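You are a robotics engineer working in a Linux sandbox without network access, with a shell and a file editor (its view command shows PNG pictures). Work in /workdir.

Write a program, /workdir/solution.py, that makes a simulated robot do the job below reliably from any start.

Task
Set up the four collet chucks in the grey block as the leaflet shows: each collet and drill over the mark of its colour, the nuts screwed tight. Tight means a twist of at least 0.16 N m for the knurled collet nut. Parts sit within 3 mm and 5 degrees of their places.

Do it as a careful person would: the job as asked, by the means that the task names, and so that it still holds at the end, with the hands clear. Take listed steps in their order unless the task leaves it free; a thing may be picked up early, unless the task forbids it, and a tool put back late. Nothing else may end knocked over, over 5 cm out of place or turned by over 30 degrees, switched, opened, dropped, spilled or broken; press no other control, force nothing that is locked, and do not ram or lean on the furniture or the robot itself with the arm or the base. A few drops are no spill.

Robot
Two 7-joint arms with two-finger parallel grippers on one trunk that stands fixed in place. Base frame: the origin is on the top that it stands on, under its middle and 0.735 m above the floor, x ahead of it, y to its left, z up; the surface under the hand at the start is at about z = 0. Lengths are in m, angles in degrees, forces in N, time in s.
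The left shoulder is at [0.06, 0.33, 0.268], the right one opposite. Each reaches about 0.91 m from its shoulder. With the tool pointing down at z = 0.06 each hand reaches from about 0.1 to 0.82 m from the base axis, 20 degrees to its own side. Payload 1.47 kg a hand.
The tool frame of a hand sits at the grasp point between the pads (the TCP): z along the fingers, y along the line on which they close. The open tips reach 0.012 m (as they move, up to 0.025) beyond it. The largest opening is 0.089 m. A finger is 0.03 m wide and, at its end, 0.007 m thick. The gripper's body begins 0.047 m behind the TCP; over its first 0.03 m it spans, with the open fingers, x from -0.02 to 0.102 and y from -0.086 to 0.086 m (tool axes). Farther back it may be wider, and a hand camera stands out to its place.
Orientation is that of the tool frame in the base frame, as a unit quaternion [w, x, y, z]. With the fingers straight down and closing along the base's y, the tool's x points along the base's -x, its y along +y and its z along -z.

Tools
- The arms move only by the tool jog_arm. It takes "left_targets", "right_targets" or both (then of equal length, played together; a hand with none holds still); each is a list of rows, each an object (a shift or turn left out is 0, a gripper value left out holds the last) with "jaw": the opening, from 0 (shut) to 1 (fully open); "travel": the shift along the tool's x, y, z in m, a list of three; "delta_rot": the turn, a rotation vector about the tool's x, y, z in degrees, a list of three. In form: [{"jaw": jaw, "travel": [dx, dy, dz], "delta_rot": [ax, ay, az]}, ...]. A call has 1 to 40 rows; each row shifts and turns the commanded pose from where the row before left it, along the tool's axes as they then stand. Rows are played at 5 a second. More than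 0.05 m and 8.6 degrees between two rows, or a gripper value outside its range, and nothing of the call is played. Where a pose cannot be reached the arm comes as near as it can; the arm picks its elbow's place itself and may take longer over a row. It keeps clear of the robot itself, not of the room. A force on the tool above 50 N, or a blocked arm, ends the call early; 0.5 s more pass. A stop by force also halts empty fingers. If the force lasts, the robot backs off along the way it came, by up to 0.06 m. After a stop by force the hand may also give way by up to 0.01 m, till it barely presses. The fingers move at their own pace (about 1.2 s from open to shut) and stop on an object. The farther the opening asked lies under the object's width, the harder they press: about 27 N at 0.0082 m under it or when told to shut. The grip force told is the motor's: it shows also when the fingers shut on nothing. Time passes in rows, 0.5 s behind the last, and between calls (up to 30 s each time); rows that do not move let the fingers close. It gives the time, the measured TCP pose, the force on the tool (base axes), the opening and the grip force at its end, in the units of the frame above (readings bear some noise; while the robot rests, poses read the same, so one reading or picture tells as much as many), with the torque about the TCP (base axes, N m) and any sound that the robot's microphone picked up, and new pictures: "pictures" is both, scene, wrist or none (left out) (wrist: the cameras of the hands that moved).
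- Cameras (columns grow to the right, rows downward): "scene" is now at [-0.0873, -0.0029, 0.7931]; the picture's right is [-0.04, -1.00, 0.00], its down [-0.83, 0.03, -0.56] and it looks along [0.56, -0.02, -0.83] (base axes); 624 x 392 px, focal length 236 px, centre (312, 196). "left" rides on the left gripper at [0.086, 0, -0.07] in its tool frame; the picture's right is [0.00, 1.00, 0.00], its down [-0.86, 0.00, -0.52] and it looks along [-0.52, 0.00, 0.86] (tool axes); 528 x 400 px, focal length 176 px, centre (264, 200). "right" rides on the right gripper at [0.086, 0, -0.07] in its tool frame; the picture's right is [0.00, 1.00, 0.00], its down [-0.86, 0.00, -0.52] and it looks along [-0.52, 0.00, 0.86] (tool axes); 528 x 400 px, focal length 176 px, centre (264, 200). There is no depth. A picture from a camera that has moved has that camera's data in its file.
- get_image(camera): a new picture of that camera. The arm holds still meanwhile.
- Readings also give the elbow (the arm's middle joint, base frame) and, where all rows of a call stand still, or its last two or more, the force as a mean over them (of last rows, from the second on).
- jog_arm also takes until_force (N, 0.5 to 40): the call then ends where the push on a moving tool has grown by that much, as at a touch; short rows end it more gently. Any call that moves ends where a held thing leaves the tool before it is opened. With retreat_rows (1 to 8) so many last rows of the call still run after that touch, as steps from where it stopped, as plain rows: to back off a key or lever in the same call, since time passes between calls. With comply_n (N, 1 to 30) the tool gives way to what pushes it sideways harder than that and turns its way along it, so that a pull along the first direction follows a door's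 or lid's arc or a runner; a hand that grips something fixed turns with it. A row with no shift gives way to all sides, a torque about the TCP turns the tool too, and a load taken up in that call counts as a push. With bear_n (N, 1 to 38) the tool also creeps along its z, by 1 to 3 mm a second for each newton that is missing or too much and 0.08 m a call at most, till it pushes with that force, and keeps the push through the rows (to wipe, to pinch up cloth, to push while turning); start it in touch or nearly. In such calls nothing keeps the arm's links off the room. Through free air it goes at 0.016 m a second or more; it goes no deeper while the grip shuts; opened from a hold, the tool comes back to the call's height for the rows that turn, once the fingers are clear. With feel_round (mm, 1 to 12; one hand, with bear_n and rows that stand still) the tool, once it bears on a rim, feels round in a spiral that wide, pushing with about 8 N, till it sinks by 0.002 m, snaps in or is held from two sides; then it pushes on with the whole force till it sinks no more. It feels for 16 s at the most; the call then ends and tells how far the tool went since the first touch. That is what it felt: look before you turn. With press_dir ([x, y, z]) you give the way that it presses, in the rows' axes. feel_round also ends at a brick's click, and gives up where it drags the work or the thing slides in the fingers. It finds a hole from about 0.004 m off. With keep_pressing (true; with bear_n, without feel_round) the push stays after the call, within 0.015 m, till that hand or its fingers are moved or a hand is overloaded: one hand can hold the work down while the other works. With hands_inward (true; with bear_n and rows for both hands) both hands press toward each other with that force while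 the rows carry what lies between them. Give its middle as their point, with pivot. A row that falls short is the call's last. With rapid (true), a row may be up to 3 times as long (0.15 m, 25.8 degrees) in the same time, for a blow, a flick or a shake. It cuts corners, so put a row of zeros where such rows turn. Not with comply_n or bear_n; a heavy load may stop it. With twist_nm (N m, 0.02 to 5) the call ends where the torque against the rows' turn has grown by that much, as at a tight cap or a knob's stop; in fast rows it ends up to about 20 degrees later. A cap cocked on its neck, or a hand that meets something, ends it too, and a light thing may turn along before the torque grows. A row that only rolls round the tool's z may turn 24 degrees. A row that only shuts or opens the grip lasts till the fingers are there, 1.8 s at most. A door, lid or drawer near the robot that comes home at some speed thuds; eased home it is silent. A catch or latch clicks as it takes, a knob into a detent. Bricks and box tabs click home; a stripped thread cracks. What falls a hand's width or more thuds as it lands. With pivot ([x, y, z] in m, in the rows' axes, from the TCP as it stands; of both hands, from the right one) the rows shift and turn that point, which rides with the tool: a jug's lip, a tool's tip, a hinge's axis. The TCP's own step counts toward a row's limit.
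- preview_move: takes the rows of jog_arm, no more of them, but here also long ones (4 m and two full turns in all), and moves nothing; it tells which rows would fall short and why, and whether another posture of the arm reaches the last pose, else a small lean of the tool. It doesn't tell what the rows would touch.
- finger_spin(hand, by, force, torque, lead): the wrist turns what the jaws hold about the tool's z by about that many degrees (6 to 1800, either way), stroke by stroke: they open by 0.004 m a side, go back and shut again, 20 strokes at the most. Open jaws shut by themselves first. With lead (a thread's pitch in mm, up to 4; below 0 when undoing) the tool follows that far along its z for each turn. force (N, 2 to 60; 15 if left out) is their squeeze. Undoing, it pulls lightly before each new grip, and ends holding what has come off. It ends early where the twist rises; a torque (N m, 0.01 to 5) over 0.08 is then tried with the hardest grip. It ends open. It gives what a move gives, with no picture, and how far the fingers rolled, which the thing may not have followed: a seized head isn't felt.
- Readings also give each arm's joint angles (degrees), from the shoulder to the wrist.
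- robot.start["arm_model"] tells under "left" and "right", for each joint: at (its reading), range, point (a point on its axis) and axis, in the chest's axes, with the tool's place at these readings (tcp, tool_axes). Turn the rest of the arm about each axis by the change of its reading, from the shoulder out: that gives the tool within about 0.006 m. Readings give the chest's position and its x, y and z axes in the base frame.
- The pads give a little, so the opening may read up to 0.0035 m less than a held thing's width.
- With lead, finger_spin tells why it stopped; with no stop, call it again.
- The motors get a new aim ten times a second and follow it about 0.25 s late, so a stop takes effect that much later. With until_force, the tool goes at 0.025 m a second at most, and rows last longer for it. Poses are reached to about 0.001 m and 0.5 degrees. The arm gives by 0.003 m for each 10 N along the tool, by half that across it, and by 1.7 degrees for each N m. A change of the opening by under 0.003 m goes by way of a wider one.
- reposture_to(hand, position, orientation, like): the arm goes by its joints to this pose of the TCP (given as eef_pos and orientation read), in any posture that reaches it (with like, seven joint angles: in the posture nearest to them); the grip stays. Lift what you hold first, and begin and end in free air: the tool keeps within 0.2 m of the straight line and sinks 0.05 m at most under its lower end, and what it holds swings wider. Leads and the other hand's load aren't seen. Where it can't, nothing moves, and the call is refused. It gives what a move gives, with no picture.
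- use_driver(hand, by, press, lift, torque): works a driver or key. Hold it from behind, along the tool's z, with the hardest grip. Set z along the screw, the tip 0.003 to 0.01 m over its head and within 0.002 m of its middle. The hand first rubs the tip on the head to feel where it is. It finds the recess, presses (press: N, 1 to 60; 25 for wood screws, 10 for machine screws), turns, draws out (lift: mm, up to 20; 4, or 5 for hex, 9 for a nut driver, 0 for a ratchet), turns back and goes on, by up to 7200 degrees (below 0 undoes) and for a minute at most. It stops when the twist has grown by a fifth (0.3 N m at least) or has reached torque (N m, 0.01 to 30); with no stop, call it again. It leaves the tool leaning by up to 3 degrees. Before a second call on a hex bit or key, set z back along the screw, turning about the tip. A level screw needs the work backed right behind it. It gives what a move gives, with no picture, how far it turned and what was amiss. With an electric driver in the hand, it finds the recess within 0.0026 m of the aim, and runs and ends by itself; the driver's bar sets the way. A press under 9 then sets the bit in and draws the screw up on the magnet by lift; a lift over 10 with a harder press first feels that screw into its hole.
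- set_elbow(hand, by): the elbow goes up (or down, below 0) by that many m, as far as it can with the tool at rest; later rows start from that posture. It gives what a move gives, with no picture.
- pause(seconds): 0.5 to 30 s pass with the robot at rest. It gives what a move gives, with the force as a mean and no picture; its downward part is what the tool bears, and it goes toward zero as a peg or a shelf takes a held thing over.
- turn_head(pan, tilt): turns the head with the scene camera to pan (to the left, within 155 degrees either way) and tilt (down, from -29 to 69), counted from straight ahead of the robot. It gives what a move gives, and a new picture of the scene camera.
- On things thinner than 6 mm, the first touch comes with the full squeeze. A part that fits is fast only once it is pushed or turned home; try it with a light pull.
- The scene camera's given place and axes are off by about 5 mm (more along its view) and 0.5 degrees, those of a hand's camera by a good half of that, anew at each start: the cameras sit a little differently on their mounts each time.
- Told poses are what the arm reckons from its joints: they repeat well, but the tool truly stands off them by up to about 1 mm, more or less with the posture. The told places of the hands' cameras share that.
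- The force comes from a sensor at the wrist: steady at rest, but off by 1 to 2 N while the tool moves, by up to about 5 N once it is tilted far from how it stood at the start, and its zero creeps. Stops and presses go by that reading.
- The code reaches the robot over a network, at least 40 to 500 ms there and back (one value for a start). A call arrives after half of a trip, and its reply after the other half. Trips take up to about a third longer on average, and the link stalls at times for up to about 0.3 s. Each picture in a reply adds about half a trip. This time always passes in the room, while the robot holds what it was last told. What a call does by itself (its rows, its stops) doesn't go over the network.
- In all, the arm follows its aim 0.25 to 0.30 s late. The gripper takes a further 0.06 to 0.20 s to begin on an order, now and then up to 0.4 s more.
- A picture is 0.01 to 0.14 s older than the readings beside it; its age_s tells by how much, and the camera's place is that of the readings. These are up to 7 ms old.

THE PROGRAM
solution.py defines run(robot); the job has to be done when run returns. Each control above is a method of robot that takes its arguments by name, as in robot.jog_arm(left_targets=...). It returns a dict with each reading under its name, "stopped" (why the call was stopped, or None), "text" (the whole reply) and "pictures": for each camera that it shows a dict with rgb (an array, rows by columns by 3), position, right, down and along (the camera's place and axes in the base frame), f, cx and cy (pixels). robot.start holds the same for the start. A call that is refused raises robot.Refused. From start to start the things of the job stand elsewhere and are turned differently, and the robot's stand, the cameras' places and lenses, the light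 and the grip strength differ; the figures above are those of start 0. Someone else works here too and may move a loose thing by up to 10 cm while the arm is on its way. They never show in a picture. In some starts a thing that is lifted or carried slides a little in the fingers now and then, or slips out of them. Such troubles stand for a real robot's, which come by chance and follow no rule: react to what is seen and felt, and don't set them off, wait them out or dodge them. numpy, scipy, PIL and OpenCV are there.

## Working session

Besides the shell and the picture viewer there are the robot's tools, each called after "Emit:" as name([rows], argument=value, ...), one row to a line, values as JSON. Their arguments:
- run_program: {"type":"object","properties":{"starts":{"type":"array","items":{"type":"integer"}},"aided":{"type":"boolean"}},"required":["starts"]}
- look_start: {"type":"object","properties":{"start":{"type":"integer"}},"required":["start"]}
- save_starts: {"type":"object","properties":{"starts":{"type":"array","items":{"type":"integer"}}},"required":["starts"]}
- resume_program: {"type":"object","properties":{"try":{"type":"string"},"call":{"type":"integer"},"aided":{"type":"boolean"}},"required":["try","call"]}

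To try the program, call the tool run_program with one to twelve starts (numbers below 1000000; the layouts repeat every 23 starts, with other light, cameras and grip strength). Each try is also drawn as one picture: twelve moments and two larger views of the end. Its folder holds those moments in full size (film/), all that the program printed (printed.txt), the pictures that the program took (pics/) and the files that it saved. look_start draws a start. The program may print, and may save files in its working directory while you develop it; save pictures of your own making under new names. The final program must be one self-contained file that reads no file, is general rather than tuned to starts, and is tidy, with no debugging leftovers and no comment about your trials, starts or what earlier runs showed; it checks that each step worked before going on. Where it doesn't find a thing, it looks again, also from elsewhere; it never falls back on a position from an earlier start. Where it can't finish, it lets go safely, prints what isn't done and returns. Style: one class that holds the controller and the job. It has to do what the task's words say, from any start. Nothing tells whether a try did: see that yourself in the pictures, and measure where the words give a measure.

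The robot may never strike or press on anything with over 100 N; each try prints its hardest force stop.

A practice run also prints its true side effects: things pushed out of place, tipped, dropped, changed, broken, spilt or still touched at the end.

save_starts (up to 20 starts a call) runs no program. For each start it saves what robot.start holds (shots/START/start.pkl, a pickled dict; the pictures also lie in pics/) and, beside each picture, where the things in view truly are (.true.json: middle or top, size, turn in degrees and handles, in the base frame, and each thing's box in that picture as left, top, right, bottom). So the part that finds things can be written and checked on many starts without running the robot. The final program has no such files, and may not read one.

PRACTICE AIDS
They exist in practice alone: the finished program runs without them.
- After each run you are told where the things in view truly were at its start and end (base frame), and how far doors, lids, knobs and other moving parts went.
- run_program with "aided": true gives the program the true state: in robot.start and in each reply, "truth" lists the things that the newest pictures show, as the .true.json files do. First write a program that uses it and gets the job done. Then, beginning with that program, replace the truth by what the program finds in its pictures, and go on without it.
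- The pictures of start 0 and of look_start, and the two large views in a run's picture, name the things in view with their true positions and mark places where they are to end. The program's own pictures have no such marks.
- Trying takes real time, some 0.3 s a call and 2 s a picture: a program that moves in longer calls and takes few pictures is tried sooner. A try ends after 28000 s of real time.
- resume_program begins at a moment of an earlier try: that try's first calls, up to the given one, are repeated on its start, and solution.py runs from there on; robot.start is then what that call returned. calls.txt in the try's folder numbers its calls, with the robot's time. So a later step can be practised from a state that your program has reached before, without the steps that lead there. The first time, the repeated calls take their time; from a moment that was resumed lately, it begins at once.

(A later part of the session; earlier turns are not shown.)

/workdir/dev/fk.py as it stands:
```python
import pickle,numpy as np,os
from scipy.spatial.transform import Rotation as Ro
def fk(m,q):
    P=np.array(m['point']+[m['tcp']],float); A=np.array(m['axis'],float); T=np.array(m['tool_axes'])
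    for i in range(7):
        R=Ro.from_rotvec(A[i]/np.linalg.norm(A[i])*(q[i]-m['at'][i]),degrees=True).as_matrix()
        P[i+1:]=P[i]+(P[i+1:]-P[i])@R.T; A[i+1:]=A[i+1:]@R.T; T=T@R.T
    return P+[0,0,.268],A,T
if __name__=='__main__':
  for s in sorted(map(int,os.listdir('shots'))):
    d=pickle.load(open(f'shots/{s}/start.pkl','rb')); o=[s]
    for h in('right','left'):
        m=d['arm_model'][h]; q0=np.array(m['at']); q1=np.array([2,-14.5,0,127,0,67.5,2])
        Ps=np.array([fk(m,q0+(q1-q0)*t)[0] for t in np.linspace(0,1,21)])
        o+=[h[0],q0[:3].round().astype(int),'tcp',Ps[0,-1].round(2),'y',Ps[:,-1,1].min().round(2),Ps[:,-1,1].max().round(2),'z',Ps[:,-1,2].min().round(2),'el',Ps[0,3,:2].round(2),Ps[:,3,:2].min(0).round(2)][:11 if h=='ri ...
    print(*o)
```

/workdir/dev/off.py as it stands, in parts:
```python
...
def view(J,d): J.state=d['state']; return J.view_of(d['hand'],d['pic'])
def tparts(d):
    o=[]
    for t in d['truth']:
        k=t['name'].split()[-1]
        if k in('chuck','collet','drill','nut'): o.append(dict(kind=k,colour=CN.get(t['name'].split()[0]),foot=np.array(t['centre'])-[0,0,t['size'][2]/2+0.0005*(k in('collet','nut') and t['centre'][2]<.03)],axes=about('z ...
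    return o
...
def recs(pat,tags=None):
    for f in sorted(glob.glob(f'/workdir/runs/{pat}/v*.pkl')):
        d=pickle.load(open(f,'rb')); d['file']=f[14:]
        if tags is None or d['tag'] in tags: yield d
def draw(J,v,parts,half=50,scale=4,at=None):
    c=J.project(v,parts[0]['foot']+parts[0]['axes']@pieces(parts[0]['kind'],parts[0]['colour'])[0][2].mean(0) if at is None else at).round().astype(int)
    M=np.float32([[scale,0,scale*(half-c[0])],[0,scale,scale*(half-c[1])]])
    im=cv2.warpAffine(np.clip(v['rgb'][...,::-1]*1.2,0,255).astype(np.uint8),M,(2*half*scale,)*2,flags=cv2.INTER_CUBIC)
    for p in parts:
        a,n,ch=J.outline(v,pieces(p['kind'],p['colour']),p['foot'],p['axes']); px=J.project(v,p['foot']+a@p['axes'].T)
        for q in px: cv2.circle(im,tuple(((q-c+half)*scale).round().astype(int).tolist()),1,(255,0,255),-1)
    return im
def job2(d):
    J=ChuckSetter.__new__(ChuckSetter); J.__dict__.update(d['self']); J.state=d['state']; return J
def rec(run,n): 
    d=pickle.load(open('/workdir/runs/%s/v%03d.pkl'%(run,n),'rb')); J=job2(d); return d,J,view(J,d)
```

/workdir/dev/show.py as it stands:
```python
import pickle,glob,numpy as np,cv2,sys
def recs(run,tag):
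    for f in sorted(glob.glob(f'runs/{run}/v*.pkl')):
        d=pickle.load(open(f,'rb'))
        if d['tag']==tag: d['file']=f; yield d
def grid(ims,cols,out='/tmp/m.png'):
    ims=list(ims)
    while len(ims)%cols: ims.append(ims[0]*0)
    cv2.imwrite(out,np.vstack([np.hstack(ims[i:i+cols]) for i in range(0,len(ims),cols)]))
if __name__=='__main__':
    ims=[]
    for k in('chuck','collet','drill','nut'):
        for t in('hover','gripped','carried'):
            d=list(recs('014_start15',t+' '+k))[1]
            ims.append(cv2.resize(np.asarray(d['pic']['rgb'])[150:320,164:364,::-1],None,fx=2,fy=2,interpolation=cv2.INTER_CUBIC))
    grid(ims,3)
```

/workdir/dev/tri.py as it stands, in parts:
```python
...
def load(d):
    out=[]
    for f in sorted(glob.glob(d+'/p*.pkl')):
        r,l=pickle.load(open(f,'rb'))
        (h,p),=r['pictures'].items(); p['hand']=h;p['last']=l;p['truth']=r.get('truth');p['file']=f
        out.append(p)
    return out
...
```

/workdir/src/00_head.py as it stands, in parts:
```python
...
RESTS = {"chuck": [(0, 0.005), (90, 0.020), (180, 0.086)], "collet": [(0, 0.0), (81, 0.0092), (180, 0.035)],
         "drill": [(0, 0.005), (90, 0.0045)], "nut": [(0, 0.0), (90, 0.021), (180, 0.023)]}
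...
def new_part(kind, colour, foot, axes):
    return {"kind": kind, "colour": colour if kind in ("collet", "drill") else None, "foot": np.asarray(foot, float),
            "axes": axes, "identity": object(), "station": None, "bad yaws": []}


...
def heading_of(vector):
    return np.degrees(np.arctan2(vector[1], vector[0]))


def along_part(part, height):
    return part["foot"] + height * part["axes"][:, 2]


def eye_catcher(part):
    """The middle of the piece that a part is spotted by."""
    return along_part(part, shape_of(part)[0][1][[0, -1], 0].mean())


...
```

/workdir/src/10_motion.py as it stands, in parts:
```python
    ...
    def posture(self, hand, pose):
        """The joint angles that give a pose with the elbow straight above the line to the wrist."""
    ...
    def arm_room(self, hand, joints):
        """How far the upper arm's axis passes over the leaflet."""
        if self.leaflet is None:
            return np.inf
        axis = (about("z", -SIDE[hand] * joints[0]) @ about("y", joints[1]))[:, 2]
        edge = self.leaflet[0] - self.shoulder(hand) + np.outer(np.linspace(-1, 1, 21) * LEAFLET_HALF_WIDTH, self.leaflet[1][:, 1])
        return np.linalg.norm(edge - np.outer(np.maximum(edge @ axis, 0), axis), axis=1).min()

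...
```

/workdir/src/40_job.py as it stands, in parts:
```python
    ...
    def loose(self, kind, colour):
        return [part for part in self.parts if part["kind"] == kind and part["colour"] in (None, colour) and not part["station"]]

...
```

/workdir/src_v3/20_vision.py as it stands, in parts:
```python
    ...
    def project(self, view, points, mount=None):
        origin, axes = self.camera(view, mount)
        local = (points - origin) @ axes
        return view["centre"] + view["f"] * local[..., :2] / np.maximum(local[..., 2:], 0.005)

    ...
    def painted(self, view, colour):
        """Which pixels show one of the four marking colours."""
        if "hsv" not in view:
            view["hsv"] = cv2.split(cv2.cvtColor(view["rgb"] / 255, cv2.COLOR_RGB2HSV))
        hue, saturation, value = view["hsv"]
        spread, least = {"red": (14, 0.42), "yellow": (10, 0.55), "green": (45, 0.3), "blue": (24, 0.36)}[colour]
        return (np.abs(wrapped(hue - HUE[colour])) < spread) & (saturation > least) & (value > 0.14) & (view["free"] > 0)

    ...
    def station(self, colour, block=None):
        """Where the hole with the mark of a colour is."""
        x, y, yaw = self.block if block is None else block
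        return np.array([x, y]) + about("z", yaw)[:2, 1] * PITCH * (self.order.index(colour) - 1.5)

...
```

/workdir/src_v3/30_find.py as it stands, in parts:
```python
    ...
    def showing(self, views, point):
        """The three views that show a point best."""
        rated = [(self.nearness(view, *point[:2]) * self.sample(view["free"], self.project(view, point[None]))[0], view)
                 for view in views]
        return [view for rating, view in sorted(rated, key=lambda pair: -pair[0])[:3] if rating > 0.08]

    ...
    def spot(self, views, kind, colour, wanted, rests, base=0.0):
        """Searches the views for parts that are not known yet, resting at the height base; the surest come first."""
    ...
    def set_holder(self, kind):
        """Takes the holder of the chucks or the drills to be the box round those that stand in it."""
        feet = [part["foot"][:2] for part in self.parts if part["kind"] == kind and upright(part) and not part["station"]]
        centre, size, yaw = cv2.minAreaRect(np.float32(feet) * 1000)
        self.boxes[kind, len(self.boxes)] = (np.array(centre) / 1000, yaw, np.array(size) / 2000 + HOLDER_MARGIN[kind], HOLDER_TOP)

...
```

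View /tmp/m.png

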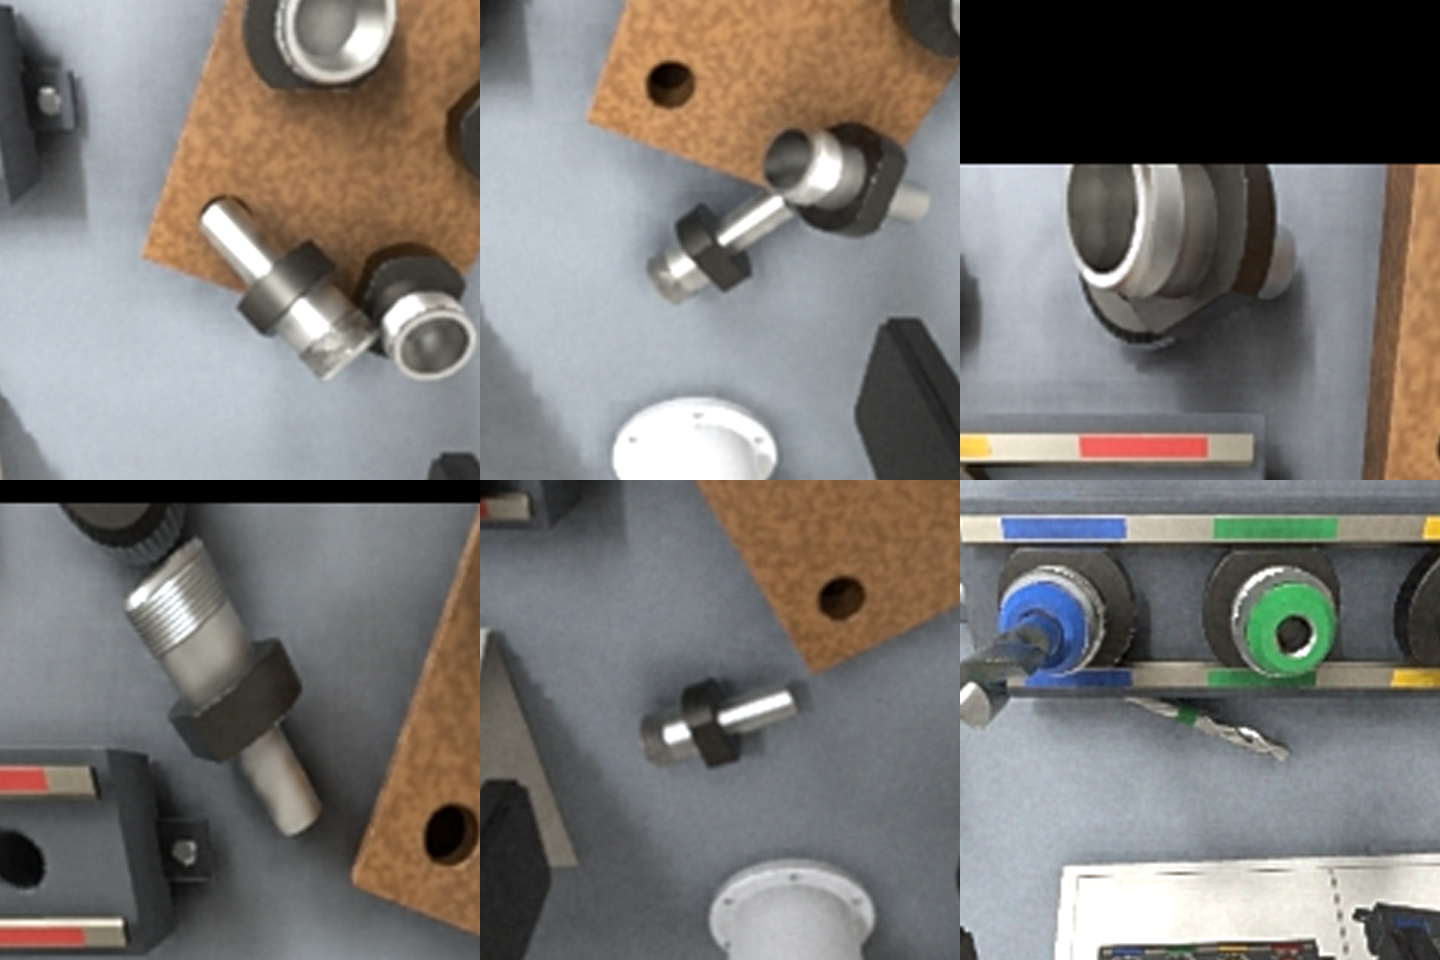

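```bash
cd /workdir && echo 15; grep -A4 "bring drill blue" runs/022_start15/log.txt | cut -c1-170; echo 17; grep -A4 "bring collet yellow" runs/022_start17/log.txt | cut -c1-170;  grep -A60 "DROP drill green" runs/022_start17/log.txt | grep -v "spot\|sight [cn]\|recovered\|  > " | cut -c1-220; echo 19; grep "stock" runs/022_start19/log.txt | cut -c1-250 | tail -4; echo 20;  grep -A10 "bring drill green" runs/022_start20/log.txt | head -12| cut -c1-170
```

```text
15
 540  925.6 == bring drill blue from [361. 217.   5.] v160
 544  930.6 sight drill blue [-0.4, -0.2, 0.0] 0.69 44.0 0.11 err [-0.6, -0.2, -0.2] tilt 0 yaw 82.0
 544  930.6 TROUBLE <run_path>.Trouble: it is no longer where it was seen ['set_all', 'bring', 'bring', 'pick', 'pick', 'pick', 'come_round']
 545  932.1 == recovered v161
 555  941.2 sight nut None [-0.1, 0.0, -0.0] 0.83 82.67 1.0 err [-1.4, -0.2, -0.8] tilt 0 yaw -10.0
--
 555  941.2 == bring drill blue from [361. 217.   5.] v165
 559  953.2 sight drill blue [0.4, 0.1, -0.0] 0.66 42.0 0.1 err [0.0, -0.1, 0.0] tilt 0 yaw 82.0
 559  953.2 TROUBLE <run_path>.Trouble: it is no longer where it was seen ['set_all', 'bring', 'bring', 'pick', 'pick', 'pick', 'come_round']
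 560  954.7 == recovered v166
 570  963.4 sight nut None [0.1, -0.0, -0.0] 0.82 82.0 1.0 err [-1.3, -0.2, -0.8] tilt 0 yaw -10.0
--
 570  963.4 == bring drill blue from [361. 217.   5.] v170
 574  975.5 sight drill blue [0.2, 0.1, -0.0] 0.67 43.0 0.14 err [-0.2, -0.1, -0.0] tilt 0 yaw 82.0
 574  975.5 TROUBLE <run_path>.Trouble: it is no longer where it was seen ['set_all', 'bring', 'bring', 'pick', 'pick', 'pick', 'come_round']
 575  977.0 == recovered v171
 585  986.3 sight nut None [-0.0, 0.1, -0.0] 0.82 82.0 1.0 err [-1.3, -0.2, -0.9] tilt 0 yaw -10.0
--
 585  986.3 == bring drill blue from [360. 217.   5.] v175
 589  998.1 sight drill blue [0.4, -0.1, -0.0] 0.67 43.0 0.21 err [-0.2, -0.2, -0.0] tilt 0 yaw 82.0
 591 1001.8 sight drill blue [0.0, 0.3, -0.0] 0.77 89.0 0.41 err [-0.1, 0.0, -0.0] tilt 0 yaw 82.0
 593 1004.8 picked left [360.44, 216.92, 60.0, 130.0, 0.0] 11.7 [19.1, -20.1, 1.6, 155.4, 0.7, 44.7, -30.0]
 596 1008.9 held drill 0.23 -0.09 -0.0 0.72
17
 202  312.5 == bring collet yellow from [559. 277.  -0.] v056
 207  321.9 sight collet yellow [0.1, -0.2, -0.0] 0.88 78.0 0.76 err [-0.2, 0.3, -0.5] tilt 0 yaw 71.0
 209  324.4 sight collet yellow [6.7, 9.3, -0.0] 0.1 9.0 0.0 err [16.5, -50.5, -0.5] tilt 0 yaw 70.0
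 209  324.4 TROUBLE <run_path>.Trouble: it is no longer where it was seen ['set_all', 'bring', 'bring', 'pick', 'pick', 'pick', 'come_round']
 210  327.4 == recovered v058
--
 220  336.8 == bring collet yellow from [548. 337.   0.] v062
 225  345.9 sight collet yellow [-0.0, -0.3, -0.0] 0.92 82.0 0.75 err [-0.9, -0.2, -0.5] tilt 0 yaw 70.0
 227  348.4 sight collet yellow [0.6, 0.4, -0.0] 0.87 101.0 0.78 err [-0.3, 0.2, -0.5] tilt 0 yaw 70.0
 230  352.5 picked left [548.74, 337.17, 18.0, 170.0, 0.0] 25.3 [-0.9, 15.5, 0.1, 123.3, 0.0, 41.3, -10.9]
 233  358.3 held collet -0.56 0.26 0.0 0.93
 349  522.1 DROP drill green [361.45, 180.75, 178.4] [([0.302, 0.167, 0.005], 90)]
 349  522.1 TROUBLE <run_path>.Trouble: stopped: the held thing left the tool; the commanded pose is now the measured one ['set_all', 'bring', 'bring', 'insert', 'travel', 'move']
 361  537.0 sight drill blue [-0.2, -0.2, -0.1] 0.8 48.67 0.38 err [0.3, -0.3, -0.1] tilt 0 yaw 68.0
 361  537.0 stock 0.86 {} [('drill', 'green', [335.0, 206.0, 4.0], [-0.66, -0.76, -0.0])]
 361  537.0 == bring drill green from [335. 206.   4.] v094
 369  552.8 sight drill green [-0.1, 0.3, -0.2] 0.87 113.0 0.77 err [0.3, 0.2, -0.7] tilt 90 yaw 140.0
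 371  555.2 sight drill green [-0.7, -0.0, 0.1] 0.84 114.0 0.87 err [-0.3, 0.1, -0.5] tilt 90 yaw 140.0
 374  559.2 picked right [302.33, 167.87, 0.83, 229.79, 0.0] 9.6 [61.0, 27.6, 3.4, 108.2, -2.3, 44.0, 16.0]
 380  574.7 == bring drill green from [558. 115.   4.] v096
 383  577.8 sight drill green [-0.7, 0.3, -0.1] 0.68 96.0 0.76 err [0.2, 1.2, -0.5] tilt 90 yaw -152.0
 385  580.3 TROUBLE <run_path>.Trouble: stopped in row 4 (right hand): the arm was blocked (upper arm on something outside); the commanded pose is now the measured one ['set_all', 'bring', 'bring', 'pick', 'pick', 'pick'
 386  582.7 == bring drill green from [557. 116.   4.] v097
 390  591.2 TROUBLE <run_path>.Trouble: stopped in row 12 (right hand): the arm was blocked (upper arm on something outside); the commanded pose is now the measured one ['set_all', 'bring', 'bring', 'pick', 'pick', 'pick
 391  593.3 == bring drill blue from [358. 314.   5.] v097
 398  603.4 sight drill blue [-0.1, -0.1, -0.0] 0.65 42.0 0.32 err [0.2, -0.4, -0.1] tilt 0 yaw 68.0
 400  607.3 sight drill blue [0.0, 0.4, -0.0] 0.69 80.0 0.51 err [0.2, -0.0, -0.1] tilt 0 yaw 68.0
 402  610.4 picked left [358.3, 313.73, 59.9, 170.0, 0.0] 11.5 [3.0, -25.2, 0.2, 159.5, 0.0, 45.5, -6.8]
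 406  615.6 held drill -0.05 -0.0 0.0 0.81
 408  621.6 lowered drill blue [0.0, 0.0] 0.0 69.98 [0.2, 0.0, 0.1]
 411  624.0 in_seat drill blue [-0.1, -0.0, -0.5] 0.66 57.0 0.94 err [-0.9, -0.4, -0.5] tilt 0 yaw 78.0
 411  624.0 true err [-0.9, -0.4, -0.0] tilt 0 yaw 78.0
 411  624.0 == bring drill green from [557. 116.   4.] v101
 420  640.6 sight drill green [-2.9, -0.8, -0.4] 0.57 80.0 0.64 err [-1.4, 1.1, -1.2] tilt 90 yaw -152.0
 422  643.2 TROUBLE <run_path>.Trouble: stopped in row 4 (right hand): the arm was blocked (upper arm on something outside); the commanded pose is now the measured one ['set_all', 'bring', 'bring', 'pick', 'pick', 'pick'
 423  645.8 == bring drill green from [554. 115.   4.] v102
 428  655.4 sight drill green [0.2, -0.6, 0.0] 0.56 79.0 0.68 err [-1.1, 0.6, -1.3] tilt 90 yaw -152.0
 431  658.4 sight drill green [-0.3, -0.1, 0.3] 0.54 79.0 0.59 err [-1.3, 0.6, -1.1] tilt 90 yaw -152.0
 433  661.5 picked right [575.47, 75.72, 9.8, 298.92, 46.05] 9.6 [12.8, 53.1, 15.6, 75.0, 37.4, 64.3, -116.1]
 434  666.7 TROUBLE <run_path>.Trouble: the right hand fell short of its aim ['set_all', 'bring', 'bring', 'insert', 'travel', 'move']
19
 359  820.9 stock 20.95 {('chuck', None): 1} [('nut', None, [412.0, 140.0, 70.0], [0.02, -1.0, -0.01])]
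 376  866.7 stock 22.28 {('chuck', None): 1} [('nut', None, [412.0, 140.0, 70.0], [0.02, -1.0, -0.01])]
 389  903.4 stock 25.44 {('chuck', None): 1} [('nut', None, [412.0, 140.0, 70.0], [0.02, -1.0, -0.01])]
 607 1258.0 stock 13.18 {('chuck', None): 1} []
20
 471  925.1 == bring drill green from [305. 300.   5.] v131
 475  930.4 sight drill green [0.3, -0.6, -0.0] 0.74 51.0 0.83 err [1.0, 0.6, -0.2] tilt 0 yaw 98.0
 478  934.7 sight drill green [0.1, -0.2, -0.0] 0.81 89.0 0.76 err [1.1, 0.5, -0.3] tilt 0 yaw 98.0
 480  937.4 picked left [304.97, 299.63, 59.77, 160.0, -15.0] 10.0 [9.3, -21.8, 0.2, 155.1, -2.7, 61.5, -8.8]
 482  941.9 held drill 0.09 -0.16 -0.0 0.71
 484  947.6 lowered drill green [0.0, 0.0] 0.0 69.72 [0.4, 0.5, 0.7]
 487  949.9 in_seat drill green [0.0, 0.3, -0.1] 0.39 33.0 0.91 err [0.4, -0.8, -0.1] tilt 0 yaw 117.0
 490  953.5 in_seat drill green [-0.0, 0.1, 0.1] 0.43 22.0 0.86 err [-0.1, -0.9, 0.1] tilt 0 yaw 117.0
 492  956.1 in_seat drill green [0.0, 0.1, 0.2] 0.43 22.0 0.95 err [0.1, -0.9, 0.2] tilt 0 yaw 117.0
 492  956.1 TROUBLE <run_path>.Trouble: it does not sit in its seat ['set_all', 'bring', 'bring', 'check_seat', 'check_seat']
 492  956.1 == recovered v137
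--
```

```bash
cd /workdir && cat > /tmp/a.py <<'E'
exec(open('dev/off.py').read())
from fk import fk
m=pickle.load(open('shots/0/start.pkl','rb'))['arm_model']
for n in (95,97,102,103,104):
    d,J,v=rec('022_start17',n); q=d['state']['right_joint angles']; print(d['tag'],J.leaflet[0],heading_of(J.leaflet[1][:,0]),q,J.arm_room('right',q),J.posture('right',J.pose['right']),J.pose['right'],d['state']['right_elbow'])
print([t for d in recs('022_start17',['find_block']) for t in d['truth'] if 'leaf' in t['name']])
ims=[]
for n in (161,166,171):
    d,J,v=rec('022_start15',n); p=J.loose('drill','blue')[0]; ims.append(draw(J,v,[],40,5,at=eye_catcher(p)))
    c=J.project(v,eye_catcher(p)).round().astype(int); J.painted(v,'blue'); print(np.dstack(v['hsv'])[c[1]-5:c[1]-1,c[0]].round(2).tolist())
for n in (135,136,137):
    d,J,v=rec('022_start20',n); p=new_part('drill','green',[*J.station('green'),.07],np.eye(3)); ims.append(draw(J,v,[],40,5,at=along_part(p,.06)))
grid(ims,3)
E
python3 /tmp/a.py
```

```text
come_round [ 0.12 -0.05  0.27] 2.40000000000002 [61.6, 29.2, 2.7, 108.3, -2.1, 42.4, 16.7] 0.09203791197019201 [ 64.02  29.17   0.   108.13   0.    42.7   14.96] [  0.3    0.17   0.03 229.07   0.  ] [0.1479, -0.1628, 0.4979]
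come_round [ 0.12 -0.05  0.27] 2.40000000000002 [2.6, 57.4, 31.8, 76.4, 22.6, 57.7, -109.0] 0.08138907975274082 [  23.02   52.88    0.     74.47   50.31   67.83 -121.19] [  0.58   0.08   0.04 297.74  45.65] [0.329, -0.2901, 0.389]
come_round [ 0.12 -0.05  0.27] 2.40000000000002 [10.8, 55.8, 16.4, 74.4, 42.3, 65.2, -119.7] 0.0762033410022371 [  21.21   54.85    0.     73.53   55.48   71.33 -124.64] [  0.58   0.08   0.04 297.23  51.71] [0.3231, -0.2651, 0.391]
come_round [ 0.12 -0.05  0.27] 2.40000000000002 [12.1, 54.2, 16.7, 75.3, 36.6, 62.7, -116.7] 0.0765568959696356 [  22.94   53.32    0.     73.95   50.18   68.81 -121.9 ] [  0.58   0.08   0.04 298.83  46.05] [0.3179, -0.2588, 0.399]
come_round [ 0.12 -0.05  0.27] 2.40000000000002 [13.3, 57.1, 15.2, 74.0, 37.9, 61.7, -118.7] 0.07324113414020446 [  23.02   56.45    0.     72.89   50.82   67.5  -123.64] [  0.58   0.08   0.01 298.92  46.05] [0.3229, -0.254, 0.3851]
[]
[[236.08999633789062, 0.4000000059604645, 0.3400000035762787], [242.08999633789062, 0.2800000011920929, 0.3400000035762787], [307.32000732421875, 0.12999999523162842, 0.3499999940395355], [15.890000343322754, 0.27000001072883606, 0.3799999952316284]]
[[239.25999450683594, 0.36000001430511475, 0.3100000023841858], [243.74000549316406, 0.3400000035762787, 0.33000001311302185], [270.2300109863281, 0.1899999976158142, 0.33000001311302185], [0.07000000029802322, 0.17000000178813934, 0.3700000047683716]]
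[[236.0399932861328, 0.4099999964237213, 0.3400000035762787], [242.11000061035156, 0.2800000011920929, 0.3400000035762787], [308.010009765625, 0.10999999940395355, 0.3499999940395355], [15.4399995803833, 0.23999999463558197, 0.38999998569488525]]
```

View /tmp/m.png

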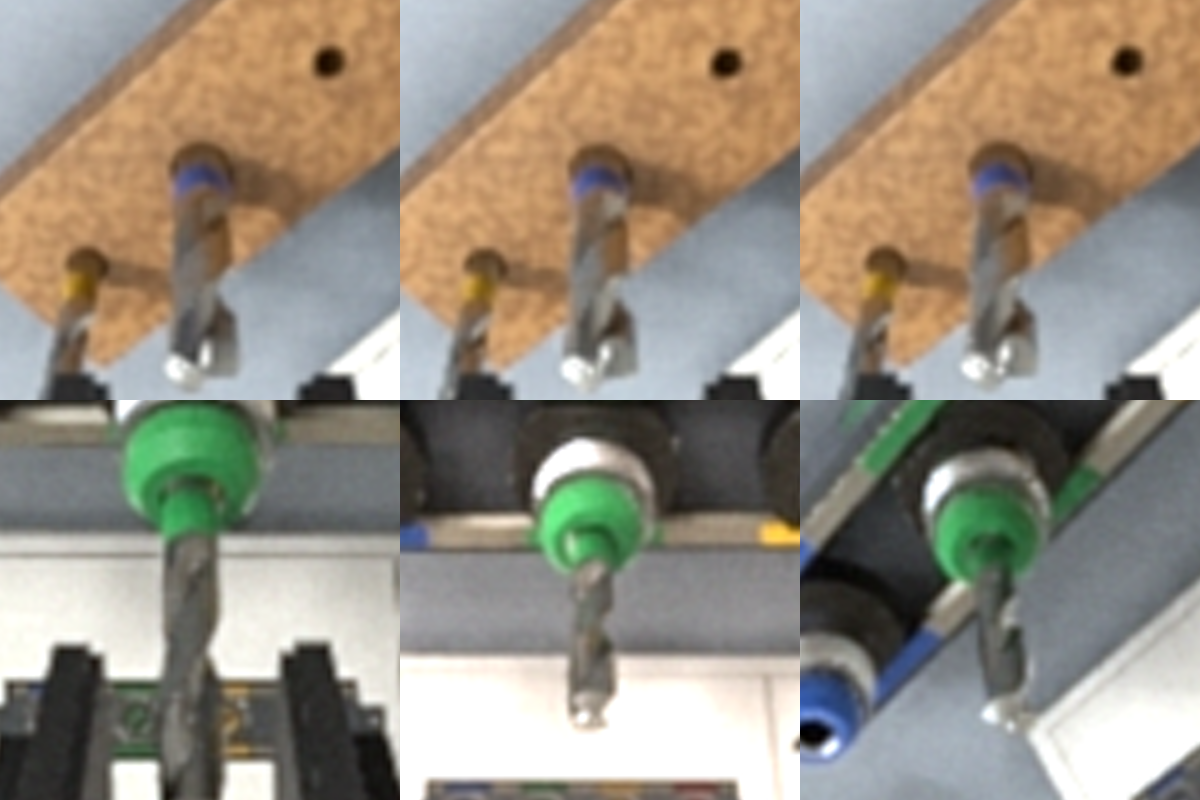

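```bash
cd /workdir && cat > /tmp/st.py <<'E'
import re,glob,sys,collections,numpy as np
D=collections.defaultdict(list)
for f in sum((glob.glob(f'runs/{p}*/log.txt') for p in sys.argv[1:]),[]):
    for l in open(f):
        m=re.match(r' *(\d+) +[\d.]+ (sight|in_seat) (\w+) (\w+) \[.*?\] ([\d.]+) ([\d.]+) ([\d.]+) err \[(.*?)\]',l)
        if m and np.linalg.norm(eval(m[8]))<3.5: D[m[2],m[3],m[4]].append([float(m[i]) for i in(5,6,7)])
for k in sorted(D):
    a=np.array(D[k]); print(k,len(a),'share',np.sort(a[:,0])[:5],'count',np.sort(a[:,1])[:2],'paint',np.sort(a[:,2])[:6])
E
python3 /tmp/st.py 020 022; for r in runs/020_* runs/022_*; do grep -m10 " spot " $r/log.txt | sed 's/np.float64//g' | awk '{gsub(/[\[\](),]/,""); if ($5=="None") printf "%s %s|%s  ", $4,$15,$18; else printf "%s|%s ",$6,$9}'; echo; done
```

```text
('in_seat', 'chuck', 'None') 27 share [0.68 0.75 0.75 0.79 0.79] count [120. 133.] paint [1. 1. 1. 1. 1. 1.]
('in_seat', 'collet', 'blue') 5 share [0.69 0.96 0.97 1.   1.  ] count [48. 66.] paint [0.67 0.69 0.71 0.72 0.73]
('in_seat', 'collet', 'green') 7 share [0.69 0.85 0.91 0.94 0.95] count [45. 56.] paint [0.7  0.74 0.75 0.75 0.76 0.76]
('in_seat', 'collet', 'red') 6 share [0.95 0.95 0.98 1.   1.  ] count [57. 59.] paint [0.85 0.86 0.87 0.87 0.87 0.87]
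('in_seat', 'collet', 'yellow') 7 share [0.79 0.84 0.92 0.95 0.97] count [41. 49.] paint [0.71 0.73 0.77 0.77 0.78 0.79]
('in_seat', 'drill', 'blue') 5 share [0.66 0.68 0.72 0.74 0.74] count [57. 57.] paint [0.88 0.92 0.94 0.96 0.97]
('in_seat', 'drill', 'green') 7 share [0.39 0.43 0.43 0.71 0.72] count [22. 22.] paint [0.86 0.87 0.91 0.91 0.95 0.95]
('in_seat', 'drill', 'red') 6 share [0.57 0.64 0.65 0.68 0.69] count [31. 34.] paint [0.92 0.94 0.98 0.98 0.98 1.  ]
('in_seat', 'drill', 'yellow') 7 share [0.55 0.6  0.64 0.65 0.68] count [39. 40.] paint [0.91 0.92 0.94 0.95 0.95 0.97]
('in_seat', 'nut', 'None') 22 share [0.79 0.79 0.82 0.82 0.83] count [85. 85.] paint [1. 1. 1. 1. 1. 1.]
('sight', 'chuck', 'None') 256 share [0.72 0.73 0.73 0.74 0.74] count [ 99.33 101.33] paint [1. 1. 1. 1. 1. 1.]
('sight', 'collet', 'blue') 97 share [0.74 0.77 0.78 0.78 0.79] count [39.67 41.  ] paint [0.65 0.66 0.67 0.67 0.69 0.69]
('sight', 'collet', 'green') 74 share [0.6  0.61 0.79 0.82 0.84] count [41.67 41.67] paint [0.67 0.7  0.72 0.72 0.72 0.72]
('sight', 'collet', 'red') 78 share [0.78 0.84 0.86 0.87 0.87] count [52. 52.] paint [0.76 0.76 0.79 0.8  0.81 0.81]
('sight', 'collet', 'yellow') 82 share [0.57 0.58 0.58 0.62 0.65] count [39. 42.] paint [0.67 0.68 0.68 0.68 0.68 0.68]
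('sight', 'drill', 'blue') 85 share [0.58 0.62 0.65 0.66 0.67] count [36.   37.67] paint [0.1  0.11 0.14 0.21 0.28 0.28]
('sight', 'drill', 'green') 98 share [0.54 0.56 0.57 0.57 0.64] count [32.  33.5] paint [0.47 0.48 0.49 0.5  0.52 0.53]
('sight', 'drill', 'red') 78 share [0.54 0.54 0.62 0.63 0.65] count [25.   25.33] paint [0.2  0.22 0.24 0.29 0.29 0.3 ]
('sight', 'drill', 'yellow') 76 share [0.57 0.59 0.6  0.63 0.63] count [26. 26.] paint [0.55 0.61 0.66 0.67 0.67 0.67]
('sight', 'nut', 'None') 535 share [0.44 0.46 0.54 0.58 0.6 ] count [47.33 49.67] paint [1. 1. 1. 1. 1. 1.]
chuck 0.25|0.2  nut 0.74|0.27  0.66|0.25 0.73|0.27 0.69|0.26 0.76|0.35 0.94| 0.98| 0.97| 0.85| 
chuck 0.82|0.35  nut 0.79|0.77  0.79|0.43 0.74|0.36 0.78|0.35 0.81|0.36 0.98| 0.98| 0.96| 0.9| 
chuck 0.67|0.27  nut 0.79|0.29  0.66|0.3 0.71|0.26 0.67|0.33 0.76|0.33 0.97| 0.9| 0.92| 0.84| 
chuck 0.76|0.25  nut 0.76|0.51  0.7|0.26 0.75|0.29 0.67|0.27 0.78|0.34 0.97| 0.97| 0.88| 0.9| 
chuck 0.75|0.26  nut 0.75|0.36  0.72|0.26 0.65|0.26 0.68|0.28 0.75|0.3 0.98| 0.92| 0.96| 0.85| 
chuck 0.73|0.31  nut 0.84|0.28  0.69|0.3 0.69|0.32 0.67|0.29 0.74|0.28 0.96| 0.94| 0.89| 0.88| 
chuck 0.8|0.24  nut 0.78|0.33  0.68|0.24 0.66|0.3 0.72|0.27 0.75|0.24 0.95| 0.91| 0.9| 0.9| 
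chuck 0.77|0.22  nut 0.69|0.28  0.75|0.38 0.58|0.22 0.71|0.32 0.75|0.23 0.83| 0.89| 0.87| 0.87| 
chuck 0.75|0.31  nut 0.79|0.35  0.74|0.33 0.66|0.42 0.75|0.28 0.76|0.24 0.95| 0.97| 0.97| 0.95| 
chuck 0.81|0.27  nut 0.64|0.5  0.72|0.36 0.74|0.32 0.77|0.28 0.81|0.35 0.93| 0.9| 0.89| 0.89| 
chuck 0.79|0.31  nut 0.83|0.78  0.7|0.35 0.66|0.3 0.71|0.27 0.7|0.28 0.97| 0.93| 0.9| 0.93| 
chuck 0.67|0.21  nut 0.75|0.3  0.64|0.27 0.57|0.27 0.68|0.32 0.6|0.27 0.89| 0.88| 0.88| 0.87| 
chuck 0.78|0.25  nut 0.79|0.36  0.68|0.23 0.68|0.27 0.64|0.21 0.67|0.27 0.93| 0.9| 0.89| 0.91| 
chuck 0.76|0.25  nut 0.73|0.26  0.7|0.24 0.66|0.26 0.72|0.22 0.78|0.25 0.91| 0.9| 0.92| 0.85| 
chuck 0.81|0.25  nut 0.63|0.35  0.67|0.33 0.62|0.2 0.74|0.2 0.73|0.2 0.82| 0.91| 0.94| 0.89| 
chuck 0.8|0.3  nut 0.83|0.57  0.71|0.28 0.71|0.35 0.73|0.32 0.75|0.36 0.97| 0.97| 0.95| 0.88| 
chuck 0.73|0.26  nut 0.79|0.33  0.71|0.27 0.63|0.32 0.74|0.27 0.74|0.27 0.94| 0.94| 0.94| 0.91| 
chuck 0.82|0.25  nut 0.76|0.37  0.74|0.24 0.64|0.27 0.71|0.26 0.73|0.29 0.92| 0.91| 0.91| 0.85| 
chuck 0.74|0.18  nut 0.67|0.27  0.68|0.21 0.68|0.31 0.67|0.24 0.77|0.24 0.99| 0.97| 0.92| 0.9| 
chuck 0.75|0.22  nut 0.73|0.29  0.62|0.24 0.65|0.37 0.65|0.25 0.65|0.21 0.9| 0.92| 0.88| 0.88| 
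```

```bash
cd /workdir && cat > /tmp/a.py <<'E'
exec(open('dev/off.py').read())
ims=[]
for run in ('020_start117','020_start128','020_start119','020_start127','022_start18'):
    R=[d for d in recs(run,['look_down']) if d['call']<75]; J=job2(R[-1]); V=[view(J,d) for d in R]
    J.parts+=J.spot(V,'chuck',None,4,RESTS['chuck'][:1]); J.set_holder('chuck')
    P=J.spot(V,'nut',None,5,RESTS['nut'][:1]); T=[t for d in R for t in tparts(d) if t['kind']=='nut']
    for p in P:
        e=min(np.linalg.norm(t['foot']-p['foot']) for t in T)
        if e>0.005:
            S=J.showing(V,eye_catcher(p)); print(run,p['foot'],p['share'],p['count'],p['likeness'],[round(q['likeness'],2) for q in P]); ims.append(draw(J,S[0],[p],50,4))
grid(ims,3)
E
python3 /tmp/a.py; grep "sight nut" runs/02[02]*/log.txt | awk '$10<0.62' | cut -c1-150
```

```text
runs/020_start125/log.txt: 325  484.3 sight nut None [-0.33, -0.16, -0.14] 0.6 76.0 1.0 err [-0.2, -0.5, -0.8] tilt 0 yaw 9.0
runs/020_start128/log.txt: 301  452.6 sight nut None [6.73, 1.93, -0.14] 0.38 51.0 1.0 err [8.2, 2.4, -0.7] tilt 0 yaw -7.0
runs/020_start128/log.txt: 329  495.7 sight nut None [6.99, 1.81, -0.12] 0.38 51.0 1.0 err [8.2, 2.4, -0.7] tilt 0 yaw -7.0
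runs/020_start128/log.txt: 357  534.9 sight nut None [6.2, 1.37, -0.1] 0.37 50.0 1.0 err [7.8, 2.1, -0.7] tilt 0 yaw -7.0
runs/022_start17/log.txt: 485  761.9 sight nut None [0.3, -0.1, -0.2] 0.58 75.0 1.0 err [0.6, 0.3, -1.0] tilt 0 yaw 3.0
runs/022_start19/log.txt:  89  126.1 sight nut None [5.7, -4.3, -0.0] 0.2 14.0 1.0 err [6.9, -17.4, -0.5] tilt 0 yaw -5.0
runs/022_start19/log.txt: 287  634.7 sight nut None [-0.3, 0.0, -0.3] 0.39 26.67 1.0 err [-88.4, 38.2, 56.1] tilt 0 yaw -4.0
runs/022_start19/log.txt: 295  665.1 sight nut None [-0.3, 0.0, -0.3] 0.39 26.67 1.0 err [-88.4, 38.2, 56.1] tilt 0 yaw -4.0
runs/022_start19/log.txt: 305  698.6 sight nut None [-0.7, -1.6, -0.7] 0.34 18.0 1.0 err [-88.4, 36.5, 55.7] tilt 0 yaw -4.0
runs/022_start19/log.txt: 323  739.5 sight nut None [0.2, -0.4, -0.1] 0.46 49.67 1.0 err [0.4, 0.2, -0.6] tilt 0 yaw -5.0
runs/022_start19/log.txt: 341  777.4 sight nut None [0.0, -0.1, -0.1] 0.44 47.33 1.0 err [0.4, 0.1, -0.7] tilt 0 yaw -5.0
runs/022_start19/log.txt: 359  820.9 sight nut None [-0.1, 0.2, -0.4] 0.39 27.33 1.0 err [-88.5, 38.8, 57.4] tilt 0 yaw -4.0
runs/022_start19/log.txt: 376  866.7 sight nut None [-0.1, 0.2, -0.4] 0.39 27.33 1.0 err [-88.5, 38.8, 57.4] tilt 0 yaw -4.0
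runs/022_start19/log.txt: 389  903.4 sight nut None [-0.1, 0.2, -0.4] 0.39 27.33 1.0 err [-88.5, 38.8, 57.4] tilt 0 yaw -4.0
runs/022_start19/log.txt: 589 1238.4 sight nut None [-3.4, 7.4, 0.0] 0.45 30.0 1.0 err [-73.7, -71.0, 57.9] tilt 0 yaw 29.0
runs/022_start19/log.txt: 592 1240.9 sight nut None [1.0, -6.3, -0.2] 0.41 29.0 1.0 err [-89.4, 39.8, 57.6] tilt 0 yaw -4.0
runs/022_start9/log.txt: 394  651.1 sight nut None [0.3, -0.1, -0.1] 0.54 68.0 1.0 err [-0.5, -0.1, -0.9] tilt 0 yaw -11.0Traceback (most recent call last):
  File "/tmp/a.py", line 11, in <module>
    grid(ims,3)
    ~~~~^^^^^^^
  File "/workdir/dev/show.py", line 9, in grid
    cv2.imwrite(out,np.vstack([np.hstack(ims[i:i+cols]) for i in range(0,len(ims),cols)]))
                    ~~~~~~~~~^^^^^^^^^^^^^^^^^^^^^^^^^^^^^^^^^^^^^^^^^^^^^^^^^^^^^^^^^^^^
    return _nx.concatenate(arrs, 0, dtype=dtype, casting=casting)
           ~~~~~~~~~~~~~~~^^^^^^^^^^^^^^^^^^^^^^^^^^^^^^^^^^^^^^^
ValueError: need at least one array to concatenate
```

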